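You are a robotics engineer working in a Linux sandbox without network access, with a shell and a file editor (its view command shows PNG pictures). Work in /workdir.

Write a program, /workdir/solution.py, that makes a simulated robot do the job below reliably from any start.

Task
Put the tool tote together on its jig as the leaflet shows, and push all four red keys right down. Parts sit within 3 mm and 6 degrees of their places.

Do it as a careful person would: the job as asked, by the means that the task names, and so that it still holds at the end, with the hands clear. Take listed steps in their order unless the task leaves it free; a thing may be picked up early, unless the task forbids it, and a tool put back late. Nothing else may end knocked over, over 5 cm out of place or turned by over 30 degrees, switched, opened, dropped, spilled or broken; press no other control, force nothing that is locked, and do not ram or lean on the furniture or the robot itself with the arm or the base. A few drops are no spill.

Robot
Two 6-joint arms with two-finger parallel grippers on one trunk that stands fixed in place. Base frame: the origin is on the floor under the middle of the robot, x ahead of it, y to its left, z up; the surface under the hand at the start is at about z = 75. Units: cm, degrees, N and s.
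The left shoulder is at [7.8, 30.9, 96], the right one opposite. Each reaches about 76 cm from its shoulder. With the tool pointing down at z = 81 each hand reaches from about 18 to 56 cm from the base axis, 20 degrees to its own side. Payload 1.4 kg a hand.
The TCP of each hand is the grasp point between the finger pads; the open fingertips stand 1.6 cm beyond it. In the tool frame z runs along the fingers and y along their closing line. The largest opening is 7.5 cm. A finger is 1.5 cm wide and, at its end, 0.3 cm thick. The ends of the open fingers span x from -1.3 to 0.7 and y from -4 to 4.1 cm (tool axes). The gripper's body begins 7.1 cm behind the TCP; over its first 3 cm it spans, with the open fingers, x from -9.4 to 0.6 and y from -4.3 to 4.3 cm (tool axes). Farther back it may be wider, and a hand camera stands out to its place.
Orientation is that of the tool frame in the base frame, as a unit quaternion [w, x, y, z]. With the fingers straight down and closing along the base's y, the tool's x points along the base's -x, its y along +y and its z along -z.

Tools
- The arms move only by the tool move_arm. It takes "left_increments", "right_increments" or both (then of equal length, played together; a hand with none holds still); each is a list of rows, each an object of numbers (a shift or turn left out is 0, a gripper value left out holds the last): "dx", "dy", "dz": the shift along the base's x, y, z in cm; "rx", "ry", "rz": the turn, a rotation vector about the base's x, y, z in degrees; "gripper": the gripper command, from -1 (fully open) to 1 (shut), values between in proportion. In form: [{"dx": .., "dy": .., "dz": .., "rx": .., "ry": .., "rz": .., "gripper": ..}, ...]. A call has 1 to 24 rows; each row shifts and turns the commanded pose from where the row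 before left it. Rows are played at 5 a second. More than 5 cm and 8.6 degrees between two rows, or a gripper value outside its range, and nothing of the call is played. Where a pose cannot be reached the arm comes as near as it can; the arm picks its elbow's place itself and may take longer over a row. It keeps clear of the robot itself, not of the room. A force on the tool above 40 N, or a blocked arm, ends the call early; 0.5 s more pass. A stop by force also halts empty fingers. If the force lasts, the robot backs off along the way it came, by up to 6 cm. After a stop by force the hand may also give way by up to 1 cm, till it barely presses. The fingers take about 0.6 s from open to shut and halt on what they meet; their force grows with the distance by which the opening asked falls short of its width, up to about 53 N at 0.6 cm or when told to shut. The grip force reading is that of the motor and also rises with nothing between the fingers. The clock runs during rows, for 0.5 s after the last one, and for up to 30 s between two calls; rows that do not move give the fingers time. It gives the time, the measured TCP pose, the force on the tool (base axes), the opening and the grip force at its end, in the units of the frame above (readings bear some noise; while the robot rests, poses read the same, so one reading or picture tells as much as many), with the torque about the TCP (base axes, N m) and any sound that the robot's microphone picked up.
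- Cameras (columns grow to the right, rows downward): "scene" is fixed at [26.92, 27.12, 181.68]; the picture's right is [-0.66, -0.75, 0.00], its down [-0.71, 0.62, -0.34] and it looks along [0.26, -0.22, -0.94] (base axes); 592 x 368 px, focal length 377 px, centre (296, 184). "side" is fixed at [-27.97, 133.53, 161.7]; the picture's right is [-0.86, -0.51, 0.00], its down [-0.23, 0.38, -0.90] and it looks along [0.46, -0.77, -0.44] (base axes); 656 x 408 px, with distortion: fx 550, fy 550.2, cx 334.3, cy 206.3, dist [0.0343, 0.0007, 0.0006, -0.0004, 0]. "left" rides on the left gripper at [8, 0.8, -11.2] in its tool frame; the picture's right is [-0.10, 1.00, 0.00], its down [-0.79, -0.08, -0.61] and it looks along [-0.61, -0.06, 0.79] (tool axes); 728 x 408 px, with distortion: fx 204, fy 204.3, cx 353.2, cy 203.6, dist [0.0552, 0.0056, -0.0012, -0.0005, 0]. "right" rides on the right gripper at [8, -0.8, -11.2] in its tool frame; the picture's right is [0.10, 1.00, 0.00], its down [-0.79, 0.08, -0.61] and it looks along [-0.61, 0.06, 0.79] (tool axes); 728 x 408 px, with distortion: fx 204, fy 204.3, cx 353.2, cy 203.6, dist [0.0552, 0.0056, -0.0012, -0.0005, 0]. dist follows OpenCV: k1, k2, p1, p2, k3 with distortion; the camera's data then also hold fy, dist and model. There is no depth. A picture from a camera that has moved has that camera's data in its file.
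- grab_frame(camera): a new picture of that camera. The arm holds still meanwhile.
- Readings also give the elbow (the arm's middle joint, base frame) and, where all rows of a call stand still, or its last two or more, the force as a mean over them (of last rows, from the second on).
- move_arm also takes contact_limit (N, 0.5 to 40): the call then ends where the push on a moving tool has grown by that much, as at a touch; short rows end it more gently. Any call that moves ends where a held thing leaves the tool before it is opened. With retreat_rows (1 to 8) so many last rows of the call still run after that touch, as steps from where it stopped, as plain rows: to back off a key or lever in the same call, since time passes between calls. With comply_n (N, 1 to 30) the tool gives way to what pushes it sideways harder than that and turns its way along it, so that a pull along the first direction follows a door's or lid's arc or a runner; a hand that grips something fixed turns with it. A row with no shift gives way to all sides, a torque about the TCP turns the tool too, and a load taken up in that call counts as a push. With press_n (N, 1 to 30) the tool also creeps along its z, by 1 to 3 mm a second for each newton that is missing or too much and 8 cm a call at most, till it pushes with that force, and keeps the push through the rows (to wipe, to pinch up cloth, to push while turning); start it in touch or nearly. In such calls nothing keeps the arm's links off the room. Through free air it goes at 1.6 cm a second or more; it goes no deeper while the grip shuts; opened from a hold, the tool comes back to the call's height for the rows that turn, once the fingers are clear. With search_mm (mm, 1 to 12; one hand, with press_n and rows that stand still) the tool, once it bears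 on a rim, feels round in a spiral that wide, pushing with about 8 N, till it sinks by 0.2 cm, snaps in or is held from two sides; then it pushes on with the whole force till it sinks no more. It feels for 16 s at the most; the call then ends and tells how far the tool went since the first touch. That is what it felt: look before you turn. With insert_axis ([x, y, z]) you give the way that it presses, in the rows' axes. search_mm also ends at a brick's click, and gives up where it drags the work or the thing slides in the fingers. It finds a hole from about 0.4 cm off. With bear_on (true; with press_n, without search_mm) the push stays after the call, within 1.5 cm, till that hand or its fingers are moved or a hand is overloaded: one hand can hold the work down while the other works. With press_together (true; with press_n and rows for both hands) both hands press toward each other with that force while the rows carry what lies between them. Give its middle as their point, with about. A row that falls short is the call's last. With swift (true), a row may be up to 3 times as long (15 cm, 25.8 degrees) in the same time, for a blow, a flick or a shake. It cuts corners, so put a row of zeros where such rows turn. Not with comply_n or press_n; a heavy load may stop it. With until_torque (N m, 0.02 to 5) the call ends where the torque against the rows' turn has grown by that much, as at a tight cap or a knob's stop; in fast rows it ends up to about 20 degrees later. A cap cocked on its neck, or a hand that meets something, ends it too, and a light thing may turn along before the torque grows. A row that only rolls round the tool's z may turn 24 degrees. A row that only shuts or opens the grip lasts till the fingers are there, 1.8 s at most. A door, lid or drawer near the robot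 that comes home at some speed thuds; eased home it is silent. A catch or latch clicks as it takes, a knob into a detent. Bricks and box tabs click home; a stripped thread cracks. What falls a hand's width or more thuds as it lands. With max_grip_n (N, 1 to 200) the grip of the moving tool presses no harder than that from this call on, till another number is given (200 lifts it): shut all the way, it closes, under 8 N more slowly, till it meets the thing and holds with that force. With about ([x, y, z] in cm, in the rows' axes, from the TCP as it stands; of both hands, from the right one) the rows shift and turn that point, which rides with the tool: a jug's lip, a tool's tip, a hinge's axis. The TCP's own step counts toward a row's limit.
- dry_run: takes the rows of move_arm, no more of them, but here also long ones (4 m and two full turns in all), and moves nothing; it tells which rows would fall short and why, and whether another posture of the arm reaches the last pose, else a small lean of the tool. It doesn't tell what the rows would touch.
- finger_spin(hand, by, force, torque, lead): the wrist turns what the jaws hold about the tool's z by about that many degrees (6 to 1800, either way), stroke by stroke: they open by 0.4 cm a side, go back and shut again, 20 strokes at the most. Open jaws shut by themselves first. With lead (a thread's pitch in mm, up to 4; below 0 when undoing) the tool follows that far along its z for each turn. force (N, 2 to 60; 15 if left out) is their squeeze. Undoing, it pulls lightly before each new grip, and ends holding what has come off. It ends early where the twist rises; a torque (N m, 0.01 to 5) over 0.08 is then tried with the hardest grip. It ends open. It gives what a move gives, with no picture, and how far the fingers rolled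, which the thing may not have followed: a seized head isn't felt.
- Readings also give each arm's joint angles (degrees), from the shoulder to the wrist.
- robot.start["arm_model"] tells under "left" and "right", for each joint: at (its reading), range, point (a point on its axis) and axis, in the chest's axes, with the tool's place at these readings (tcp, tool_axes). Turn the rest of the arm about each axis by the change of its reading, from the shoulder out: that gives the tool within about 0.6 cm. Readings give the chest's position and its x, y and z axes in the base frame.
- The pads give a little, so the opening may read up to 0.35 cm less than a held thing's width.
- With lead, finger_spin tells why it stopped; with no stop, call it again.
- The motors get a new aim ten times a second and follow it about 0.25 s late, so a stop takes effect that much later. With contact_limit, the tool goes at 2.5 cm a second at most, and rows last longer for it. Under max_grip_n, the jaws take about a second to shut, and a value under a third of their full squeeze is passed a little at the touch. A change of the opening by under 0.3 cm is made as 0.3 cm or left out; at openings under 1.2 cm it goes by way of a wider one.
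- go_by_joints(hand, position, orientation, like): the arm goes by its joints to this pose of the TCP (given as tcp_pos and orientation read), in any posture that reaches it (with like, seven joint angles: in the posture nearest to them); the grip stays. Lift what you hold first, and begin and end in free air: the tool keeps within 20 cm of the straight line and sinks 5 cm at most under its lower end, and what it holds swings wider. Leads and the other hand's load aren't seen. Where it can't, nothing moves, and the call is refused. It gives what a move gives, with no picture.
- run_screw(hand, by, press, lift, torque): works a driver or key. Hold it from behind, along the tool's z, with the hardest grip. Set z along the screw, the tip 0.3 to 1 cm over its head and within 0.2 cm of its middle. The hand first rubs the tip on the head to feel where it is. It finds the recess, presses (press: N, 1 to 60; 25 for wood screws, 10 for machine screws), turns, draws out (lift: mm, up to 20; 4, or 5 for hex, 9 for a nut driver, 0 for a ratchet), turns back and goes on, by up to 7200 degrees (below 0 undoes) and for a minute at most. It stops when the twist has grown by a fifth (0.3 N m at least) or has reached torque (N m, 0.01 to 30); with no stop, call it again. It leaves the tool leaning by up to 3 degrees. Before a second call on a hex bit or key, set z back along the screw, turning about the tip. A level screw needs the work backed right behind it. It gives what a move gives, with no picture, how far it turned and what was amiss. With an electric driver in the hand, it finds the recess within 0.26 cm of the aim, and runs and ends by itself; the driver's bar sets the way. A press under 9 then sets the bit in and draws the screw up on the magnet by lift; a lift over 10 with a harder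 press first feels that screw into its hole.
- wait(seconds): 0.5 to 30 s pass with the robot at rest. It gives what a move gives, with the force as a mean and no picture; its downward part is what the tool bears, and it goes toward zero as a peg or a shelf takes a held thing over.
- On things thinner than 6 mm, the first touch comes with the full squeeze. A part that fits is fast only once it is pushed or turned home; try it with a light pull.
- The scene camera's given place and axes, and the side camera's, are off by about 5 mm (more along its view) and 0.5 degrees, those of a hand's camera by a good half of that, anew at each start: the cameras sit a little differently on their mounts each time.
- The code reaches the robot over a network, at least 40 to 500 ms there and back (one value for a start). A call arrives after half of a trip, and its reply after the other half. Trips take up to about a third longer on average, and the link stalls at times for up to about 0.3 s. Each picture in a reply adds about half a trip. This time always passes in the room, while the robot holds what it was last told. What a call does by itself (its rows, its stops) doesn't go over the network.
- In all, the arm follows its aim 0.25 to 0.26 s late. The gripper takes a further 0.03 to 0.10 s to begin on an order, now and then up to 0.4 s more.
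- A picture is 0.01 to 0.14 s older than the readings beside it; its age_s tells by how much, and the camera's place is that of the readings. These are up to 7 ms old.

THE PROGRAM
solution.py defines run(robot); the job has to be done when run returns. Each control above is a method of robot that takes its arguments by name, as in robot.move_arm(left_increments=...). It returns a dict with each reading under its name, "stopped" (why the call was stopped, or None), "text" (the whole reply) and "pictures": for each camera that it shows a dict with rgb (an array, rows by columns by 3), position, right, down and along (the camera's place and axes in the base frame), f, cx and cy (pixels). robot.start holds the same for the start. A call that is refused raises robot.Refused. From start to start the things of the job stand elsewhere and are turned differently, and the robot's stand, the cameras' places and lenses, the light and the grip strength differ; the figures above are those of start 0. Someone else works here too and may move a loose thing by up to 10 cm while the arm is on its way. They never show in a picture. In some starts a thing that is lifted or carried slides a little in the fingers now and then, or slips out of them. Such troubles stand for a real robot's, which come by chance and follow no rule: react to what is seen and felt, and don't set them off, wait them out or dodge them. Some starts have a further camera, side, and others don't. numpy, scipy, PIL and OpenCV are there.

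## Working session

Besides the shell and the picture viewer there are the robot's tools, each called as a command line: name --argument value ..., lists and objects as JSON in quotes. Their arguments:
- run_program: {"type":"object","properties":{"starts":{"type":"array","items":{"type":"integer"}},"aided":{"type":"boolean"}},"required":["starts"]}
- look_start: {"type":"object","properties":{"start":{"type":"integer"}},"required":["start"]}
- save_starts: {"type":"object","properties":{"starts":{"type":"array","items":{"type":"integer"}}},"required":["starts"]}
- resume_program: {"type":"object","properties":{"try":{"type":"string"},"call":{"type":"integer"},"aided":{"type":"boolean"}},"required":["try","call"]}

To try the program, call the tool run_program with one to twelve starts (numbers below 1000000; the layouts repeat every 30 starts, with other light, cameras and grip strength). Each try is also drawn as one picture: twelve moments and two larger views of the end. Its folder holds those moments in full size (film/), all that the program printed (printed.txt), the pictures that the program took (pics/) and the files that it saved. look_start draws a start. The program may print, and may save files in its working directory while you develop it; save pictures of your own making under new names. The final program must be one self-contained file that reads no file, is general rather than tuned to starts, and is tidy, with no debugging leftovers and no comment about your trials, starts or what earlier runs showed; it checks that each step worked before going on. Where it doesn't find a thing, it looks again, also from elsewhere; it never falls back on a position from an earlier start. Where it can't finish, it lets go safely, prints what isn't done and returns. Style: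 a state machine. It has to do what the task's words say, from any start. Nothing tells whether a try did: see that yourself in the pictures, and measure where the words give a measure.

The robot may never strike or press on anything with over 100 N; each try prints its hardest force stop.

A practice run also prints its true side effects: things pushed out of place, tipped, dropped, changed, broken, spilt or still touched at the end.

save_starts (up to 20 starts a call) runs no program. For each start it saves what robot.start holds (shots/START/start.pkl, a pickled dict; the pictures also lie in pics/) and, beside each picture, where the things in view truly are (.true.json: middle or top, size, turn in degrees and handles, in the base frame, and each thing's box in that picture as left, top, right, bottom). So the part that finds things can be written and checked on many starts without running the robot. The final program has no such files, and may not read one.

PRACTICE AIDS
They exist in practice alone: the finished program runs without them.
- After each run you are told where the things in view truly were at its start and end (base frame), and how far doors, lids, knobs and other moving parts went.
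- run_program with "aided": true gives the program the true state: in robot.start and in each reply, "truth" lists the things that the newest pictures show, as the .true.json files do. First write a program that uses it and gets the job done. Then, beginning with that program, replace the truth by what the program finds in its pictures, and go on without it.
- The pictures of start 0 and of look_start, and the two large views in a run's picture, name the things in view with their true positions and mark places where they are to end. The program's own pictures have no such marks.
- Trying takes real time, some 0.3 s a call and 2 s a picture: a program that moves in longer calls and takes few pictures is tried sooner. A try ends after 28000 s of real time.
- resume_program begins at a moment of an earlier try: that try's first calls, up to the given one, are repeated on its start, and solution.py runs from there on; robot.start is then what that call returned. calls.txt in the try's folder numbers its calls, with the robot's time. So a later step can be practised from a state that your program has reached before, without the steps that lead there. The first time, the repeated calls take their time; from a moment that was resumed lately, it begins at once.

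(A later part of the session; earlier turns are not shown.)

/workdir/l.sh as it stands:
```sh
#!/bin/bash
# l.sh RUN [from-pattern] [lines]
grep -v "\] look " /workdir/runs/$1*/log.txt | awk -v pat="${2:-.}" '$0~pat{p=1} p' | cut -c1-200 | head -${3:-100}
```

```bash
cd /workdir && ./l.sh 021 . 200 | grep -v "slide . *to"
```

```text
[495] == fetch handle t=0
[496]  travel r (-28.20 -43.33 27.31) miss (0.14 -0.32 0.18 | 0.0 -0.1 0.1) room 6
[499]  travel l (0.20 38.84 11.61) miss (0.15 0.16 -0.05 | 0.1 0.2 0.3) room 9
[500]  find handle (-0.98 45.53 0.83) [ 0. -0.  1.] yaw -172 true(-1.0 45.5 0.8 y-172 t0) est-true(0.02 0.03 0.03)
[500] == fetch handle t=808
[501]  travel l (-3.06 45.23 4.42) miss (0.53 0.14 -0.01 | 0.2 -0.3 0.1) room 57
[502]  confirm handle (-1.00 45.53 0.82) true(-1.0 45.5 0.8 y-172 t0) est-true(-0.00 0.03 0.02)
[506]  confirm handle (-1.00 45.53 0.82) true(-1.0 45.5 0.8 y-172 t0) est-true(-0.00 0.03 0.02)
[510]  grip l 0 -> 2.11
[512]  watch handle at (-0.95 45.41 -9.33 | -0.3 0.2 98.3) inhand (0.01 -0.00 -0.08 | -0.1 0.1 -0.2) true(-1.0 45.4 3.0 y-172 t0) est-true(-0.03 0.05 -0.07)
[512] == carry_over handle t=824
[514]  travel l (-0.07 30.16 13.34) miss (-0.13 -0.05 -0.19 | 0.0 -0.1 0.2) room 15
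[514] == fit_handle handle t=830
[517]  travel r (-18.78 3.22 20.34) miss (-0.10 0.23 -0.03 | 0.5 -0.4 -0.1) room 4
[517]  observer (-27.55 10.60 27.34)
[519]  recapture left handle True 0.74
[521]  watch handle at (0.09 28.57 0.14 | 0.1 0.1 -0.4) inhand (0.01 -0.02 -0.05 | -0.0 -0.0 -0.2) true(0.0 28.6 12.4 y90 t0) est-true(0.01 -0.00 -0.00)
[525]  watch handle at (0.03 27.16 0.03 | -0.1 0.0 0.1) inhand (0.08 -0.01 -0.10 | -0.0 -0.1 -0.2) true(-0.1 27.1 12.3 y90 t0) est-true(0.04 0.08 -0.01)
[526]  stroke f [-0. -0. -0.]  to (0.00 26.46 0.00 | at (0.14 26.39 0.12 | 0.1 -0.1 0.1) F [ 1.  0. -0.]
[527]  stroke f [-0. -0. -0.]  to (0.00 25.69 0.00 | at (-0.03 25.67 0.00 | 0.3 0.2 0.1) F [-1.  1. -1.]
[528]  stroke f [-0. -0. -0.]  to (0.00 24.97 0.00 | at (0.01 24.98 0.01 | 0.3 0.1 0.2) F [-1. -0. -0.]
[529]  stroke f [-0. -0. -0.]  to (0.00 24.35 0.00 | at (0.04 24.36 -0.01 | -0.1 0.2 0.3) F [-1. -0. -1.]
[531]  watch handle at (-0.04 24.35 -0.00 | -0.1 0.2 0.2) inhand (0.07 -0.02 -0.09 | 0.0 -0.1 -0.2) true(-0.1 24.3 12.3 y90 t0) est-true(-0.03 0.07 -0.05)
[532]  stroke f [-0. -0. -0.]  to (0.00 22.85 0.00 | at (0.01 22.94 0.04 | 0.2 0.0 0.1) F [-3. -0. -1.]
[533]  stroke f [-0. -0. -0.]  to (0.00 21.44 0.00 | at (0.08 21.48 0.03 | 0.2 0.1 0.2) F [-3.  1. -0.]
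[534]  stroke f [-0. -0. -0.]  to (0.00 19.98 0.00 | at (0.05 20.03 0.08 | 0.0 0.1 0.1) F [ 1.  0. -0.]
[535]  stroke f [-0. -0. -0.]  to (0.00 18.53 0.00 | at (0.10 18.61 -0.01 | 0.3 -0.0 0.2) F [-0.  0. -0.]
[536]  stroke f [-0. -0. -0.]  to (0.00 17.85 0.00 | at (0.07 17.83 0.06 | -0.1 -0.0 0.3) F [-1.  0. -1.]
[538]  watch handle at (0.00 17.87 0.01 | 0.2 -0.0 0.3) inhand (0.05 -0.02 -0.09 | 0.0 0.2 -0.1) true(-0.1 17.8 12.3 y90 t0) est-true(0.03 0.05 -0.04)
[539]  stroke f [-0. -0. -0.]  to (0.00 16.37 0.00 | at (0.11 16.53 -0.08 | 0.3 -0.0 0.2) F [-1.  2. -1.]
[540]  stroke f [-0. -0. -0.]  to (0.00 15.03 0.00 | at (0.15 15.20 -0.07 | 0.3 -0.1 0.3) F [-2.  2. -2.]
[541]  stroke f [-0. -0. -0.]  to (0.00 13.70 0.00 | at (0.05 13.93 -0.05 | 0.2 0.2 0.4) F [-3.  2. -1.]
[542]  stroke f [-0. -0. -0.]  to (0.00 12.43 0.00 | at (0.06 12.61 -0.12 | 0.6 0.1 0.4) F [-3.  2. -1.]
[543]  stroke f [-0. -0. -0.]  to (0.00 11.85 0.00 | at (0.07 11.91 -0.04 | 0.1 0.1 0.2) F [-2.  2. -2.]
[544]  recapture right handle True 0.61
[545]  recapture left handle False 0.44
[545]  watch handle at (-0.03 11.67 -0.01 | 0.4 0.3 -0.0) inhand (-0.14 -0.02 0.04 | 0.2 0.4 -0.2) true(-0.1 11.8 12.3 y90 t0) est-true(-0.03 -0.17 -0.07)
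[546]  grip l 3.3099999999999996 -> 3.33
[547] == regrip_handle handle t=873
[549]  travel r (-28.18 -43.36 27.34) miss (-0.21 -0.08 0.03 | 0.1 0.2 -0.1) room 6
[552]  travel l (0.06 26.52 15.90) miss (0.14 0.13 -0.07 | 0.1 0.1 -0.1) room 16
[553]  confirm handle (-0.00 11.42 12.42) true(-0.1 11.9 12.1 y90 t4) est-true(0.10 -0.48 0.32)
[555]  confirm handle (-0.01 11.38 12.41) true(-0.1 11.9 12.1 y90 t4) est-true(0.09 -0.52 0.31)
[559]  grip l 0 -> 2.11
[559] == push_handle handle t=890
[561]  travel r (-1.97 -6.62 20.86) miss (-0.07 0.35 0.13 | 0.3 -0.4 0.0) room 56
[561]  observer (-15.15 -4.38 22.46)
[562]  recapture right handle True 0.75
[563]  recapture left handle False 0.41
[563]  watch handle at (0.10 11.90 -0.08 | -3.2 -1.0 0.4) inhand (0.78 -0.02 -0.02 | 0.0 -1.2 -0.6) true(-0.1 11.9 12.1 y90 t4) est-true(0.10 0.00 0.06)
[564]  stroke f [-0. -0. -0.]  to (0.00 10.42 0.00 | at (0.14 10.34 0.04 | 0.1 -0.2 0.2) F [-2.  1. -1.]
[565]  stroke f [-0. -0. -0.]  to (0.00 8.84 0.00 |  at (0.09 8.78 0.06 | -0.1 -0.2 -0.0) F [-10.   2.  -1.]
[566]  stroke f [-0. -0. -0.]  to (0.00 7.28 0.00 |  at (0.01 7.30 0.07 | 0.1 -0.2 -0.1) F [-2.  1. -0.]
[567]  stroke f [-0. -0. -0.]  to (0.00 5.80 0.00 |  at (0.07 5.69 0.05 | 0.0 -0.2 0.0) F [-2.  1.  0.]
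[569]  recapture left handle False 0.61
[569]  watch handle at (0.08 5.69 -0.01 | -0.2 0.1 0.0) inhand (0.80 -0.02 0.06 | 0.3 -1.4 -0.7) true(-0.1 5.7 12.2 y90 t1) est-true(0.08 -0.01 0.03)
[571]  recapture left handle False 0.64
[571]  watch handle at (0.10 5.67 -0.02 | -0.3 0.2 0.1) inhand (0.80 -0.02 0.10 | 0.3 -1.5 -0.8) true(-0.1 5.7 12.2 y90 t1) est-true(0.10 -0.03 0.02)
[572]  stroke f [-0. -0. -0.]  to (0.00 4.97 0.00 |  at (-0.05 5.01 0.06 | -0.1 -0.3 -0.4) F [-2.  0. -1.]
[573]  stroke f [-0. -0. -0.]  to (0.00 4.31 0.00 |  at (0.10 4.33 0.01 | 0.0 0.1 -0.0) F [-2.  2. -1.]
[574]  stroke f [-0. -0. -0.]  to (0.00 3.63 0.00 |  at (0.15 3.68 0.03 | 0.0 0.1 0.0) F [-1.  1. -1.]
[575]  stroke f [-0. -0. -0.]  to (0.00 3.35 0.00 |  at (0.13 3.42 0.05 | -0.2 -0.0 0.0) F [ 3. -0.  0.]
[577]  recapture left handle False 0.61
[577]  watch handle at (0.13 3.48 -0.06 | 0.1 0.1 0.2) inhand (0.80 -0.02 0.11 | 0.4 -1.3 -0.9) true(0.0 3.5 12.2 y90 t0) est-true(0.05 -0.04 -0.03)
[578]  stroke f [-0. -0. -0.]  to (0.00 2.78 0.00 |  at (0.18 2.91 -0.14 | 0.4 -0.3 0.2) F [-1.  0. -1.]
[579]  stroke f [-0. -0. -0.]  to (0.00 2.21 0.00 |  at (0.18 2.33 -0.00 | 0.0 -0.1 0.1) F [-3.  1. -1.]
[580]  stroke f [-0. -0. -0.]  to (0.00 1.63 0.00 |  at (0.11 1.74 0.00 | -0.0 -0.1 0.0) F [-2.  2. -1.]
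[581]  stroke f [-0. -0. -0.]  to (0.00 1.04 0.00 |  at (0.15 1.18 -0.07 | 0.2 -0.2 0.1) F [-2.  1. -1.]
[582]  stroke f [-0. -0. -0.]  to (0.00 0.48 0.00 |  at (0.11 0.55 -0.03 | 0.1 -0.1 0.0) F [-2.  0. -1.]
[583]  stroke f [-0. -0. -0.]  to (0.00 -0.05 0.00 | at (0.14 0.00 0.07 | -0.0 0.1 0.1) F [ 7. -0. -0.]
[585]  recapture left handle False 0.61
[585]  watch handle at (0.06 0.06 -0.03 | 0.2 0.2 -0.1) inhand (0.80 -0.01 0.12 | 0.5 -1.2 -0.8) true(-0.1 0.1 12.2 y90 t0) est-true(0.08 -0.09 -0.00)
[585] == release handle t=923
[586]  grip l 3.3099999999999996 -> 3.29
[589] == next_slot handle t=927 (-0.02 0.22 -0.02 | 0.0 -0.4 -0.2) true(-0.1 0.3 12.2 y90 t0) est-true(0.08 -0.08 -0.02)
[589] == fetch left key of the handle t=927
[590]  travel r (-28.17 -43.38 27.33) miss (-0.04 -0.18 -0.13 | 0.4 0.3 -0.1) room 6
[592]  travel l (-0.73 31.27 5.30) miss (-0.03 -0.07 0.08 | 0.2 -0.1 -0.2) room 8
[593]  find key (-5.70 27.17 0.54) [ 0.    1.   -0.01] yaw 55 true(-5.7 27.2 0.7 y56 t90) est-true(-0.00 -0.03 -0.16)
[593] == fetch left key of the handle t=942
[596]  travel l (-5.59 27.07 4.14) miss (0.28 -0.18 -0.14 | 0.1 0.3 -0.5) room 32
[597]  confirm key (-5.67 27.16 0.59) true(-5.7 27.2 0.7 y56 t90) est-true(0.03 -0.04 -0.11)
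[601]  confirm key (-5.65 27.16 0.60) true(-5.7 27.2 0.7 y56 t90) est-true(0.05 -0.04 -0.10)
[605]  grip l 0 -> 5.11
[607]  watch key at (-5.62 14.98 -10.11 | 87.7 -27.6 -26.9) inhand (-0.10 -0.01 -0.02 | 0.0 -0.1 -0.1) true(-5.6 27.3 2.8 y107 t90) est-true(0.01 -0.00 -0.13)
[607] == relay left key of the handle t=964
[613]  travel l (-13.01 2.95 3.28) miss (0.03 -0.14 -0.37 | 0.4 0.6 -0.2) room 25
[614]  watch key at (-13.16 -9.26 -10.18 | 58.8 -84.3 -83.2) inhand (-0.10 -0.01 -0.02 | 0.1 -0.2 -0.1) true(-13.1 3.1 2.7 y74 t90) est-true(-0.03 -0.03 -0.12)
[616]  watch key at (-13.12 -9.30 -11.27 | 58.7 -84.1 -83.3) inhand (-0.10 -0.01 -0.02 | 0.1 -0.3 -0.1) true(-13.0 3.1 1.6 y97 t90) est-true(-0.09 -0.07 -0.12)
[617]  slide l T to (-13.01 2.95 1.73) miss (0.10 -0.13 0.04 | -0.2 -0.0 0.4) F [-2.  3.  0.]
[618]  grip l 5.91 -> 5.88
[619] == fetch left key of the handle t=994
[622]  travel l (-19.69 -1.94 5.28) miss (-0.23 -0.10 0.09 | -0.3 0.1 -0.4) room 16
[623]  find key (-13.03 3.16 0.70) [-0.  1.  0.] yaw -21 true(-13.0 3.2 0.7 y-111 t90) est-true(-0.03 -0.04 -0.00)
[623] == fetch left key of the handle t=997
[626]  travel l (-15.73 4.18 4.19) miss (0.27 0.17 0.12 | 0.1 -0.3 0.1) room 50
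[627]  confirm key (-13.03 3.15 0.70) true(-13.0 3.2 0.7 y-111 t90) est-true(-0.03 -0.05 0.00)
[629]  confirm key (-13.03 3.15 0.71) true(-13.0 3.2 0.7 y-111 t90) est-true(-0.03 -0.05 0.01)
[631]  grip l 0 -> 2.07
[633]  recapture left key False 0.57
[633]  watch key at (-13.06 -9.18 -10.10 | 57.4 -83.5 -85.6) inhand (-0.02 0.01 0.00 | 0.0 -0.2 0.0) true(-13.0 3.2 2.6 y145 t90) est-true(-0.02 -0.04 0.05)
[633] == carry_over left key of the handle t=1011
[637]  travel l (0.04 13.85 19.07) miss (0.13 0.00 -0.20 | 0.2 0.8 0.1) room 11
[637] == fit_key left key of the handle t=1023
[638]  recapture left key False 0.50
[638]  watch key at (-0.08 0.42 4.38 | -0.0 -0.6 0.1) inhand (-0.01 0.01 0.01 | 0.0 -0.3 -0.0) true(0.0 12.8 17.1 y-90 t1) est-true(-0.04 -0.02 0.03)
[644]  recapture left key False 0.46
[644]  watch key at (0.03 0.13 3.18 | 0.1 -0.1 -0.0) inhand (-0.01 0.01 0.02 | 0.0 -0.2 -0.1) true(0.1 12.5 15.9 y-90 t1) est-true(-0.02 0.02 0.02)
[645]  stroke f [-0. -0. -0.]  to (0.00 0.00 2.48 |  at (-0.00 0.04 2.61 | -0.2 -0.1 0.2) F [-0.  0. -0.]
[646]  stroke f [-0. -0. -0.]  to (0.00 0.00 1.91 |  at (0.05 -0.01 1.97 | -0.2 -0.1 -0.1) F [ 1. -0.  1.]
[647]  stroke f [-0. -0. -0.]  to (0.00 0.00 1.65 |  at (0.04 -0.04 1.83 | -0.0 -0.1 -0.0) F [0. 0. 1.]
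[648]  stroke f [-0. -0. -0.]  to (0.00 0.00 1.65 |  at (-0.01 -0.00 1.69 | -0.0 0.1 -0.0) F [2. 1. 0.]
[649]  recapture left key True 0.64
[650]  watch key at (0.00 0.05 1.51 | 2.5 0.1 0.0) inhand (-0.08 0.00 0.11 | 0.0 -2.7 -0.1) true(0.0 12.4 14.3 y-90 t1) est-true(0.05 0.06 -0.05)
[651]  stroke f [-0. -0. -0.]  to (0.00 0.00 0.82 |  at (0.01 -0.07 0.95 | -0.2 -0.2 0.1) F [-0.  0.  0.]
[652]  stroke f [-0. -0. -0.]  to (0.00 0.00 0.25 |  at (0.02 0.08 0.42 | -0.2 -0.3 -0.0) F [-1.  0.  1.]
[653]  stroke f [-0. -0. -0.]  to (0.00 0.00 -0.05 | at (-0.02 0.06 0.09 | -0.1 0.0 -0.0) F [-2. -0.  0.]
[654]  watch key at (-0.03 0.09 0.11 | -0.1 0.1 0.0) inhand (-0.04 0.00 0.07 | 0.1 -2.6 -0.2) true(0.0 12.5 12.9 y-90 t2) est-true(0.03 -0.01 -0.04)
[654] == release left key of the handle t=1039
[655]  grip l 3.2699999999999996 -> 3.29
[657] == seat_key left key of the handle t=1042 (0.04 0.36 0.07 | 0.1 -0.5 -0.1) true(0.0 12.4 12.8 y-90 t0) est-true(0.04 0.06 0.07)
[658]  grip l 0 -> 0.0
[663]  press [0, 2, 5, 9, 12, 12, 12, 8, 4, 0] miss (0.10 0.05 -0.00 | 0.4 0.2 0.4) F [-10.   4.  -3.] true(0.0 12.4 12.8 y-90 t0) est-true(0.05 0.04 -0.01)
[665] == next_slot left key of the handle t=1053 (0.05 0.34 -0.07 | 0.1 -0.4 -0.1) true(0.0 12.4 12.8 y-90 t0) est-true(0.05 0.04 -0.07)
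[665] == fetch right key of the handle t=1053
[667]  travel l (-8.05 19.74 9.27) miss (0.04 -0.01 -0.06 | -0.2 -0.0 -0.3) room 25
[668]  find key (-11.92 14.30 0.63) [-0.  1.  0.] yaw 133 true(-11.9 14.3 0.7 y134 t90) est-true(-0.02 0.00 -0.07)
[668] == fetch right key of the handle t=1058
[671]  travel l (-12.57 13.69 4.33) miss (0.02 -0.05 -0.24 | 0.2 0.3 0.1) room 31
[672]  confirm key (-11.91 14.32 0.66) true(-11.9 14.3 0.7 y134 t90) est-true(-0.01 0.02 -0.04)
[674]  confirm key (-11.90 14.32 0.67) true(-11.9 14.3 0.7 y134 t90) est-true(-0.00 0.02 -0.03)
[676]  grip l 0 -> 5.07
[678]  recapture left key False 0.54
[678]  watch key at (-11.71 26.12 -10.09 | 85.9 34.5 33.9) inhand (0.07 -0.01 0.01 | 0.0 0.1 -0.1) true(-11.9 14.2 2.8 y139 t90) est-true(0.09 0.08 -0.04)
[678] == relay right key of the handle t=1072
[681]  travel l (-13.10 -2.70 3.50) miss (0.43 0.04 -0.06 | -0.6 -0.2 0.4) room 57
[682]  recapture left key False 0.59
[682]  watch key at (-13.29 8.82 -10.55 | 77.9 -54.1 -55.1) inhand (0.06 -0.01 0.02 | 0.0 0.2 -0.2) true(-13.4 -3.0 2.3 y119 t90) est-true(0.02 -0.02 -0.03)
[684]  recapture left key False 0.59
[684]  watch key at (-12.84 8.86 -11.62 | 77.6 -54.0 -54.4) inhand (0.07 -0.01 0.03 | 0.0 0.2 -0.2) true(-12.9 -2.9 1.2 y174 t90) est-true(-0.03 -0.07 0.00)
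[685]  slide l T to (-13.10 -2.69 1.96) miss (-0.06 -0.01 -0.07 | 0.0 0.0 -0.0) F [ 5. -5. -0.]
[686]  grip l 5.87 -> 5.88
[687] == fetch right key of the handle t=1087
[690]  travel l (-27.76 56.74 26.78) miss (-0.27 -0.14 0.11 | -0.6 0.4 -0.1) room 7
[693]  travel r (-13.51 3.52 9.28) miss (-0.18 0.05 -0.11 | -0.1 0.1 0.1) room 7
[694]  find key (-12.92 -2.93 0.70) [0. 1. 0.] yaw 20 true(-12.9 -2.9 0.7 y179 t90) est-true(-0.02 -0.03 0.00)
[694] == fetch right key of the handle t=1104
[696]  travel r (-15.63 -3.89 4.19) miss (0.18 0.10 0.13 | 0.0 -0.1 0.2) room 24
[697]  confirm key (-12.92 -2.92 0.69) true(-12.9 -2.9 0.7 y179 t90) est-true(-0.02 -0.02 -0.01)
[700]  confirm key (-12.91 -2.91 0.68) true(-12.9 -2.9 0.7 y179 t90) est-true(-0.01 -0.01 -0.02)
[702]  grip r 0 -> 2.07
[704]  recapture right key False 0.41
[704]  watch key at (-12.76 8.79 -10.00 | -58.6 -82.2 83.3) inhand (0.05 0.00 0.02 | -0.0 0.3 0.0) true(-12.8 -3.0 2.9 y13 t90) est-true(-0.01 -0.03 -0.10)
[704] == carry_over right key of the handle t=1118
[708]  travel r (-0.06 -13.38 19.08) miss (-0.08 -0.01 -0.18 | 0.0 0.4 0.1) room 7
```

```bash
cd /workdir; wc -l src/*; cat r.sh l.sh; cat src/10_geometry.py src/20_shapes.py
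```

```text
  201 src/10_geometry.py
  117 src/20_shapes.py
  160 src/30_view.py
  231 src/40_arm.py
  113 src/45_leaflet.py
  274 src/50_world.py
  127 src/55_finder.py
  195 src/60_plan.py
  223 src/70_skills.py
  185 src/80_job.py
 1826 total
#!/bin/bash
# r.sh RUN CALL 'stop expression'  -> writes the dev stub
cd /workdir; python dev/build.py
R=None; [ "$1" != "-" ] && R="('$1',$2)"
cat > solution.py <<F
import os; os.environ['OMP_NUM_THREADS']='1'; os.environ['OPENBLAS_NUM_THREADS']='1'
import sys; sys.path.insert(0,'/workdir/dev')
from dbg import *
def run(robot):
    drive(robot,$R,lambda j,s:${3:-False})
F
python -c "
import sys; sys.path.insert(0,'dev')
import dbg"
#!/bin/bash
# l.sh RUN [from-pattern] [lines]
grep -v "\] look " /workdir/runs/$1*/log.txt | awk -v pat="${2:-.}" '$0~pat{p=1} p' | cut -c1-200 | head -${3:-100}
"""Puts the tool tote together on its jig, in the order of the leaflet.

The parts and the jig are modelled as solids. Every picture of a hand camera is matched against
these solids, which tells where the parts are and how far each arm is from its readings.
Lengths are in cm. Poses are 4 x 4 matrices in the jig's frame: the origin lies on the board under
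the middle of the tote, x points away from the robot, y to its left and z up.
"""
import functools
import itertools
from typing import NamedTuple

import cv2
import numpy as np
from scipy.optimize import least_squares
from scipy.spatial import cKDTree
from scipy.spatial.transform import Rotation

DEG = np.pi / 180
X, Y, Z = np.eye(3)


# ---------------------------------------------------------------- rigid motions

def pose(turn=np.eye(3), place=(0, 0, 0)):
    place = np.asarray(place, float)
    out = np.zeros(np.broadcast_shapes(turn.shape[:-2], place.shape[:-1]) + (4, 4))
    out[..., :3, :3], out[..., :3, 3], out[..., 3, 3] = turn, place, 1
    return out


def shift(*place):
    return pose(place=place if len(place) == 3 else place[0])


def spin(axis, angle):
    """Turn about the x, y or z axis by an angle, or by each of many angles."""
    i, j = {"x": (1, 2), "y": (2, 0), "z": (0, 1)}[axis]
    out = np.tile(np.eye(4), np.shape(angle) + (1, 1))
    out[..., i, i] = out[..., j, j] = np.cos(angle)
    out[..., j, i], out[..., i, j] = np.sin(angle), -np.sin(angle)
    return out


def inverse(frame):
    back = np.swapaxes(frame[..., :3, :3], -1, -2)
    return pose(back, -(back @ frame[..., :3, 3:])[..., 0])


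def carry(frame, points):
    """Points given in a frame, or in each of many frames, as seen from outside it."""
    return points @ np.swapaxes(frame[..., :3, :3], -1, -2) + frame[..., None, :3, 3]


def twist(step):
    """The motion that shifts by step[:3] and turns by the rotation vector step[3:]."""
    step = np.asarray(step, float)
    return pose(Rotation.from_rotvec(step[..., 3:]).as_matrix(), step[..., :3])


def apart(frame, reference):
    """Shift and rotation vector, in the outer axes, that take the reference to the frame."""
    turn = Rotation.from_matrix(frame[:3, :3] @ reference[:3, :3].T)
    return np.r_[frame[:3, 3] - reference[:3, 3], turn.as_rotvec()]


def between(start, end, shares):
    step = np.outer(shares, apart(end, start))
    return pose(twist(step)[:, :3, :3] @ start[:3, :3], start[:3, 3] + step[:, :3])


def adjoint(frame):
    """Turns a small motion in the frame's own axes into one about the outer origin."""
    turn = frame[:3, :3]
    return np.block([[turn, np.cross(frame[:3, 3], turn.T).T], [np.zeros((3, 3)), turn]])


def spread(shifts, turns):
    """Six standard deviations from shifts in cm and turns in degrees."""
    return np.r_[np.ones(3) * shifts, np.ones(3) * turns * DEG]


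def tool_at(place, heading, lean, roll=0):
    """A tool that points down and leans its tips toward the heading; the camera trails."""
    return (shift(place) @ spin("z", heading * DEG) @ spin("y", (180 - lean) * DEG)
            @ spin("z", roll * DEG))


# ---------------------------------------------------------------- solids

MIRROR_ONE = ((1, 1), (-1, 1))
MIRROR_BOTH = ((1, 1), (-1, 1), (1, -1), (-1, -1))


def box(x0, x1, y0, y1, z0, z1):
    """A convex solid, as rows of outward normal and distance."""
    limits = np.sort([[x0, x1], [y0, y1], [z0, z1]])
    return np.vstack([np.c_[-np.eye(3), -limits[:, 0]], np.c_[np.eye(3), limits[:, 1]]])


def bevel(solid, plane, start, end, mirrors=((1, 1),)):
    """Cuts off what lies beyond a line drawn in the plane of two axes."""
    axes = ["xyz".index(axis) for axis in plane]
    middle = corners(solid).mean(0)[axes]
    for mirror in mirrors:
        a, b = np.multiply(start, mirror), np.multiply(end, mirror)
        normal = np.array([b[1] - a[1], a[0] - b[0]]) / np.linalg.norm(b - a)
        normal *= np.sign(normal @ (a - middle))
        face = np.zeros(4)
        face[axes], face[3] = normal, normal @ a
        solid = np.vstack([solid, face])
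    return solid


def corners(solid):
    triples = solid[np.array(list(itertools.combinations(range(len(solid)), 3)))]
    triples = triples[np.abs(np.linalg.det(triples[..., :3])) > 1e-6]
    points = np.linalg.solve(triples[..., :3], triples[..., 3:])[..., 0]
    return np.unique(points[(points @ solid[:, :3].T <= solid[:, 3] + 1e-7).all(1)].round(8), axis=0)


def has_volume(solid):
    points = corners(solid)
    return len(points) > 3 and (solid[:, 3] - solid[:, :3] @ points.mean(0)).min() > 1e-3


def carve(solid, holes):
    """The convex pieces that remain of a solid once the holes are taken out of it."""
    pieces = [solid]
    for hole in holes:
        hit = [piece for piece in pieces if has_volume(np.vstack([piece, hole]))]
        pieces = [piece for piece in pieces if not any(piece is other for other in hit)]
        for piece, k in itertools.product(hit, range(len(hole))):
            rest = np.unique(np.vstack([piece, hole[:k], -hole[k]]), axis=0)
            if has_volume(rest):
                touching = np.abs(corners(rest) @ rest[:, :3].T - rest[:, 3]) < 1e-6
                pieces.append(rest[touching.sum(0) >= 3])
    return pieces


class Shape:
    """A union of convex pieces, with points along its real edges."""

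    def __init__(self, pieces, material, pitch=0.25):
        self.material = material
        most = max(map(len, pieces))
        self.faces = np.array([np.resize(piece, (most, 4)) for piece in pieces])
        self.corners = [corners(piece) for piece in pieces]
        self.low, self.high = np.vstack(self.corners).min(0), np.vstack(self.corners).max(0)
        self.points, self.tangents, self.lengths = self.trace_edges(pieces, pitch)
        feet = self.points - (self.points * self.tangents).sum(1, keepdims=True) * self.tangents
        self.lines = np.unique(np.c_[feet, np.abs(self.tangents)].round(3) + 0.0, axis=0, return_inverse=True)[1]
        cells = np.floor(self.points / 0.8)
        self.outline = self.points[np.unique(cells, axis=0, return_index=True)[1]]

    def trace_edges(self, pieces, pitch):
        rows = []
        for piece, points in zip(pieces, self.corners):
            on_face = np.abs(points @ piece[:, :3].T - piece[:, 3]) < 1e-6
            for i, j in itertools.combinations(range(len(piece)), 2):
                ends = points[on_face[:, i] & on_face[:, j]]
                length = np.linalg.norm(ends[-1] - ends[0]) if len(ends) == 2 else 0
                if length > 0.1:
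                    count = max(1, round(length / pitch))
                    tangent = (ends[1] - ends[0]) / length
                    rows += [np.r_[ends[0] + (k + 0.5) * length / count * tangent, tangent,
                                   piece[i, :3], length / count] for k in range(count)]
        points, tangents, normals, lengths = np.split(np.array(rows), [3, 6, 9], axis=1)
        angles = (np.arange(72)[:, None, None] + 0.5) * 5 * DEG
        rings = points + 0.01 * (normals * np.cos(angles) + np.cross(tangents, normals) * np.sin(angles))
        filled = (self.distance(rings.reshape(-1, 3)) < 0).reshape(72, -1).sum(0)
        real = (np.abs(filled - 36) > 1) & (filled < 70)
        for i, j in sorted(cKDTree(points).query_pairs(0.6 * pitch)):
            in_line = np.linalg.norm(np.cross(points[i] - points[j], tangents[i])) < 1e-4
            if real[i] and in_line and abs(tangents[i] @ tangents[j]) > 0.999:
                real[j] = False
        return points[real], tangents[real], lengths[real, 0]

    def distance(self, points):
        """Below zero inside; outside it never overstates the gap."""
        return np.min([(points @ faces[:, :3].T - faces[:, 3]).max(1) for faces in self.faces], axis=0)

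    def cast(self, origins, rays):
        """How far along each ray the shape is met, and the normal of the face there."""
        reach, normals = np.full(len(rays), np.inf), np.zeros((len(rays), 3))
        origins = np.broadcast_to(origins, rays.shape)
        with np.errstate(divide="ignore", invalid="ignore"):
            a, b = (self.low - origins) / rays, (self.high - origins) / rays
            k = np.flatnonzero(np.maximum(np.minimum(a, b).max(1), 0) <= np.maximum(a, b).min(1))
            if not len(k):
                return reach, normals
            flat, size = self.faces.reshape(-1, 4), (len(k), *self.faces.shape[:2])
            rate = (rays[k] @ flat[:, :3].T).reshape(size)
            meet = (flat[:, 3] - origins[k] @ flat[:, :3].T).reshape(size) / rate
        entries = np.where(rate < 0, meet, -np.inf)
        entry, leave = entries.max(2), np.where(rate >= 0, meet, np.inf).min(2)
        entry[~((entry <= leave) & (entry > 0))] = np.inf
        each, piece = np.arange(len(k)), entry.argmin(1)
        reach[k] = entry[each, piece]
        normals[k] = self.faces[piece, entries[each, piece].argmax(1), :3]
        return reach, normals


# ---------------------------------------------------------------- the kit, the jig and the hand

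TABLE_HEIGHT = 75.0
BOARD_THICKNESS = 1.1
FLOOR = 3.8
END_Y, SIDE_X, DIVIDER_Y, KEY_Y, HANDLE_Z = 10.7, 5.0, 3.5, 12.1, 12.2
KEY_NECK = 0.2
BOARD_MIDDLE, BOARD_REACH = np.array([-2.5, 0]), np.array([17.5, 46])
RACK, POCKETS = (-10.0, 26.5), (-7.2, -2.4, 2.4, 7.2)


def bottom_shape():
    tenons = bevel(box(-2, 2, -15, 15, 2.4, FLOOR), "xy", (1.78, 15), (2, 14.7), MIRROR_BOTH)
    tenons = bevel(tenons, "yz", (15, 3.6), (14.7, FLOOR), MIRROR_ONE)
    tenons = bevel(tenons, "yz", (15, 2.6), (14.7, 2.4), MIRROR_ONE)
    holes = [box(-0.53, 0.53, 11.3 * s, 12.9 * s, 0, 9) for s in (1, -1)]
    cleats = [box(-4.7, 4.7, 6.15 * s, 7.2 * s, 1.5, 2.4) for s in (1, -1)]
    return Shape(carve(tenons, [box(-9, 9, -10, 10, 0, 9)] + holes)
                 + [box(-5.5, 5.5, -10, 10, 2.4, FLOOR)] + cleats, "pine")


def end_shape():
    """Stands on its origin, with its grooves toward -y."""
    panel = bevel(box(-6.6, 6.6, -0.7, 0.7, 0, 14.6), "xz", (2.6, 14.6), (6.6, 9), MIRROR_ONE)
    grooves = [box(4.46 * s, 5.54 * s, -2, -0.2, 3.75, 20) for s in (1, -1)]
    holes = [box(-3.6, 3.6, -2, 2, -1, 1), box(-2.05, 2.05, -2, 2, 2.35, 3.85),
             box(-1.15, 1.15, -2, 2, 11.35, 13.05)]
    return Shape(carve(panel, grooves + holes), "cherry")


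def side_shape():
    """Stands on its origin, with its grooves toward -y."""
    plank = bevel(box(-10.45, 10.45, -0.5, 0.5, 0, 5), "xz", (10.25, 0), (10.45, 0.3), MIRROR_ONE)
    return Shape(carve(plank, [box(3.06 * s, 3.94 * s, -2, -0.1, -1, 9) for s in (1, -1)]), "pine")


def divider_shape():
    plate = bevel(box(-4.85, 4.85, -0.4, 0.4, 0, 4.8), "xz", (4.65, 0), (4.85, 0.3), MIRROR_ONE)
    return Shape([bevel(plate, "xz", (4.7, 4.8), (4.85, 4.55), MIRROR_ONE)], "pine")


def handle_shape():
    bar = bevel(box(-15, 15, -1.1, 1.1, -0.8, 0.8), "xy", (15, 0.85), (14.55, 1.1), MIRROR_BOTH)
    bar = bevel(bar, "xz", (15, 0.57), (14.55, 0.8), MIRROR_BOTH)
    return Shape(carve(bar, [box(11.3 * s, 12.9 * s, -0.53, 0.53, -2, 2) for s in (1, -1)]), "walnut")


def key_shape():
    """The head is up and broad along x."""
    shank = box(-0.5, 0.5, -0.69, 0.69, -2.6, KEY_NECK)
    shank = bevel(shank, "xz", (0.2, -2.6), (0.5, -1.4), MIRROR_ONE)
    shank = bevel(shank, "yz", (0.38, -2.6), (0.69, -1.4), MIRROR_ONE)
    head = bevel(box(-1.1, 1.1, -0.7, 0.7, KEY_NECK, 2.6), "yz", (0.44, 2.6), (0.7, 2.34), MIRROR_ONE)
    return Shape([shank, head], "red", pitch=0.15)


def holder_shape(inner, outer, slot, width, height):
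    return Shape([box(inner * a, outer * a, slot * b, width * b, 0, height) for a, b in MIRROR_BOTH],
                 "pine")


def jig_shapes():
    """Name, shape and place of everything that is fixed to the board."""
    fences = [box(5.6 * s, 6.6 * s, -4, 4, 0, 3.3) for s in (1, -1)]
    pockets = [box(-0.58, 0.58, y - 0.78, y + 0.78, -1, 9) for y in POCKETS]
    for_end = holder_shape(4.2, 6.2, 0.75, 1.25, 1.4)
    for_side = holder_shape(7.0, 8.2, 0.55, 1.05, 1.0)
    for_divider = holder_shape(2.9, 4.1, 0.45, 0.95, 1.0)
    return [("board", Shape([box(-20, 15, -46, 46, -BOARD_THICKNESS, 0)], "blue", 0.6), (0, 0)),
            ("label", Shape([box(11, 14.1, -10, 10, 0, 0.02)], "white"), (0, 0)),
            ("block", Shape([box(-5.5, 5.5, -6, 6, 0, 2.4)] + fences, "pine"), (0, 0)),
            ("rack", Shape(carve(box(-1.3, 1.3, -9, 9, 0, 3), pockets), "pine"), RACK),
            ("holder", for_end, (5, 22.2)), ("holder", for_end, (5, -22.2)),
            ("holder", for_side, (0, -30)), ("holder", for_side, (0, -36)),
            ("holder", for_divider, (5, 29)), ("holder", for_divider, (5, 34.5))]


def finger_shape():
    """The finger on the tool's +y side, with its pad at y = 0."""
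    tip = bevel(box(-2.72, 0.75, 0, 0.62, -1.48, 1.38), "xz", (-0.8, 1.38), (-2.72, -1.48))
    root = bevel(box(-6, 0.75, 0, 2.65, -6.3, -1.48), "xz", (-2.72, -1.48), (-3.74, -3))
    return Shape([bevel(tip, "yz", (0.24, 1.38), (0.62, -1.48)), bevel(root, "yz", (0.62, -1.48), (1.68, -4))], "black")


def palm_shape():
    return Shape([box(-9.4, 1.0, -4.6, 4.6, -14, -5.0), box(-9.4, 1.0, -6.6, 6.6, -6.6, -4.6)], "black", 2.0)


def wrist_shape():
    """The gripper's motor, and the camera with its strut."""
    return Shape([box(-8, -0.8, -3.6, 3.6, -23, -14), box(1, 10.2, -2.4, 2.4, -14.6, -10.2)], "black", 4.0)


def limb_shape():
    return Shape([box(-4.5, 4.5, -4.5, 4.5, -4, 29)], "black", 8.0)


@functools.lru_cache(maxsize=32)
def hand_points(opening):
    """Points on the fingers, the palm, the motor and the camera, in the tool's frame."""
    points = []
    for z, far, thickness in ((1.6, -0.4, 0.3), (1.1, -0.75, 0.4), (0.6, -1.1, 0.55), (0, -1.5, 0.7),
                              (-0.8, -2.1, 0.9), (-1.6, -2.8, 1.1), (-2.4, -3.5, 1.35),
                              (-3.2, -4.2, 1.65), (-4, -5.1, 2), (-4.6, -6, 2.3), (-5.1, -7.2, 2.5),
                              (-5.5, -9.4, 2.5), (-6.2, -9.4, 2.5), (-7, -9.4, 2.5)):
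        across = np.array([opening / 2, opening / 2 + thickness])
        points += itertools.product(np.linspace(far, 0.8, int(0.8 - far) + 2), np.r_[across, -across], [z])
    for x, y, z in itertools.product(np.linspace(-9.4, 0.6, 9), np.linspace(-4.3, 4.3, 9), (-6.2, -7.6, -9)):
        if z > -7 or abs(y) > 4.2 or abs(x + 4.4) > 4.9:
            points.append((x, y, z))
    for angle, z in itertools.product(np.arange(12) * 30 * DEG, np.arange(-10, -20, -1.5)):
        points.append((2.9 * np.cos(angle) - 4.4, 2.9 * np.sin(angle), z))
    strut = np.linspace((-1.5, 0, -13), (8.5, 0, -12.2), 9)
    camera = np.array(list(itertools.product((-1.4, 0, 1.4), (-2.1, -0.7, 0.7, 2.1), (-2.8, -1.4, 0))))
    return np.vstack([points, strut + Y, strut - Y, carry(shift(8, 0, -11.2) @ spin("y", -37.6 * DEG), camera)])
```

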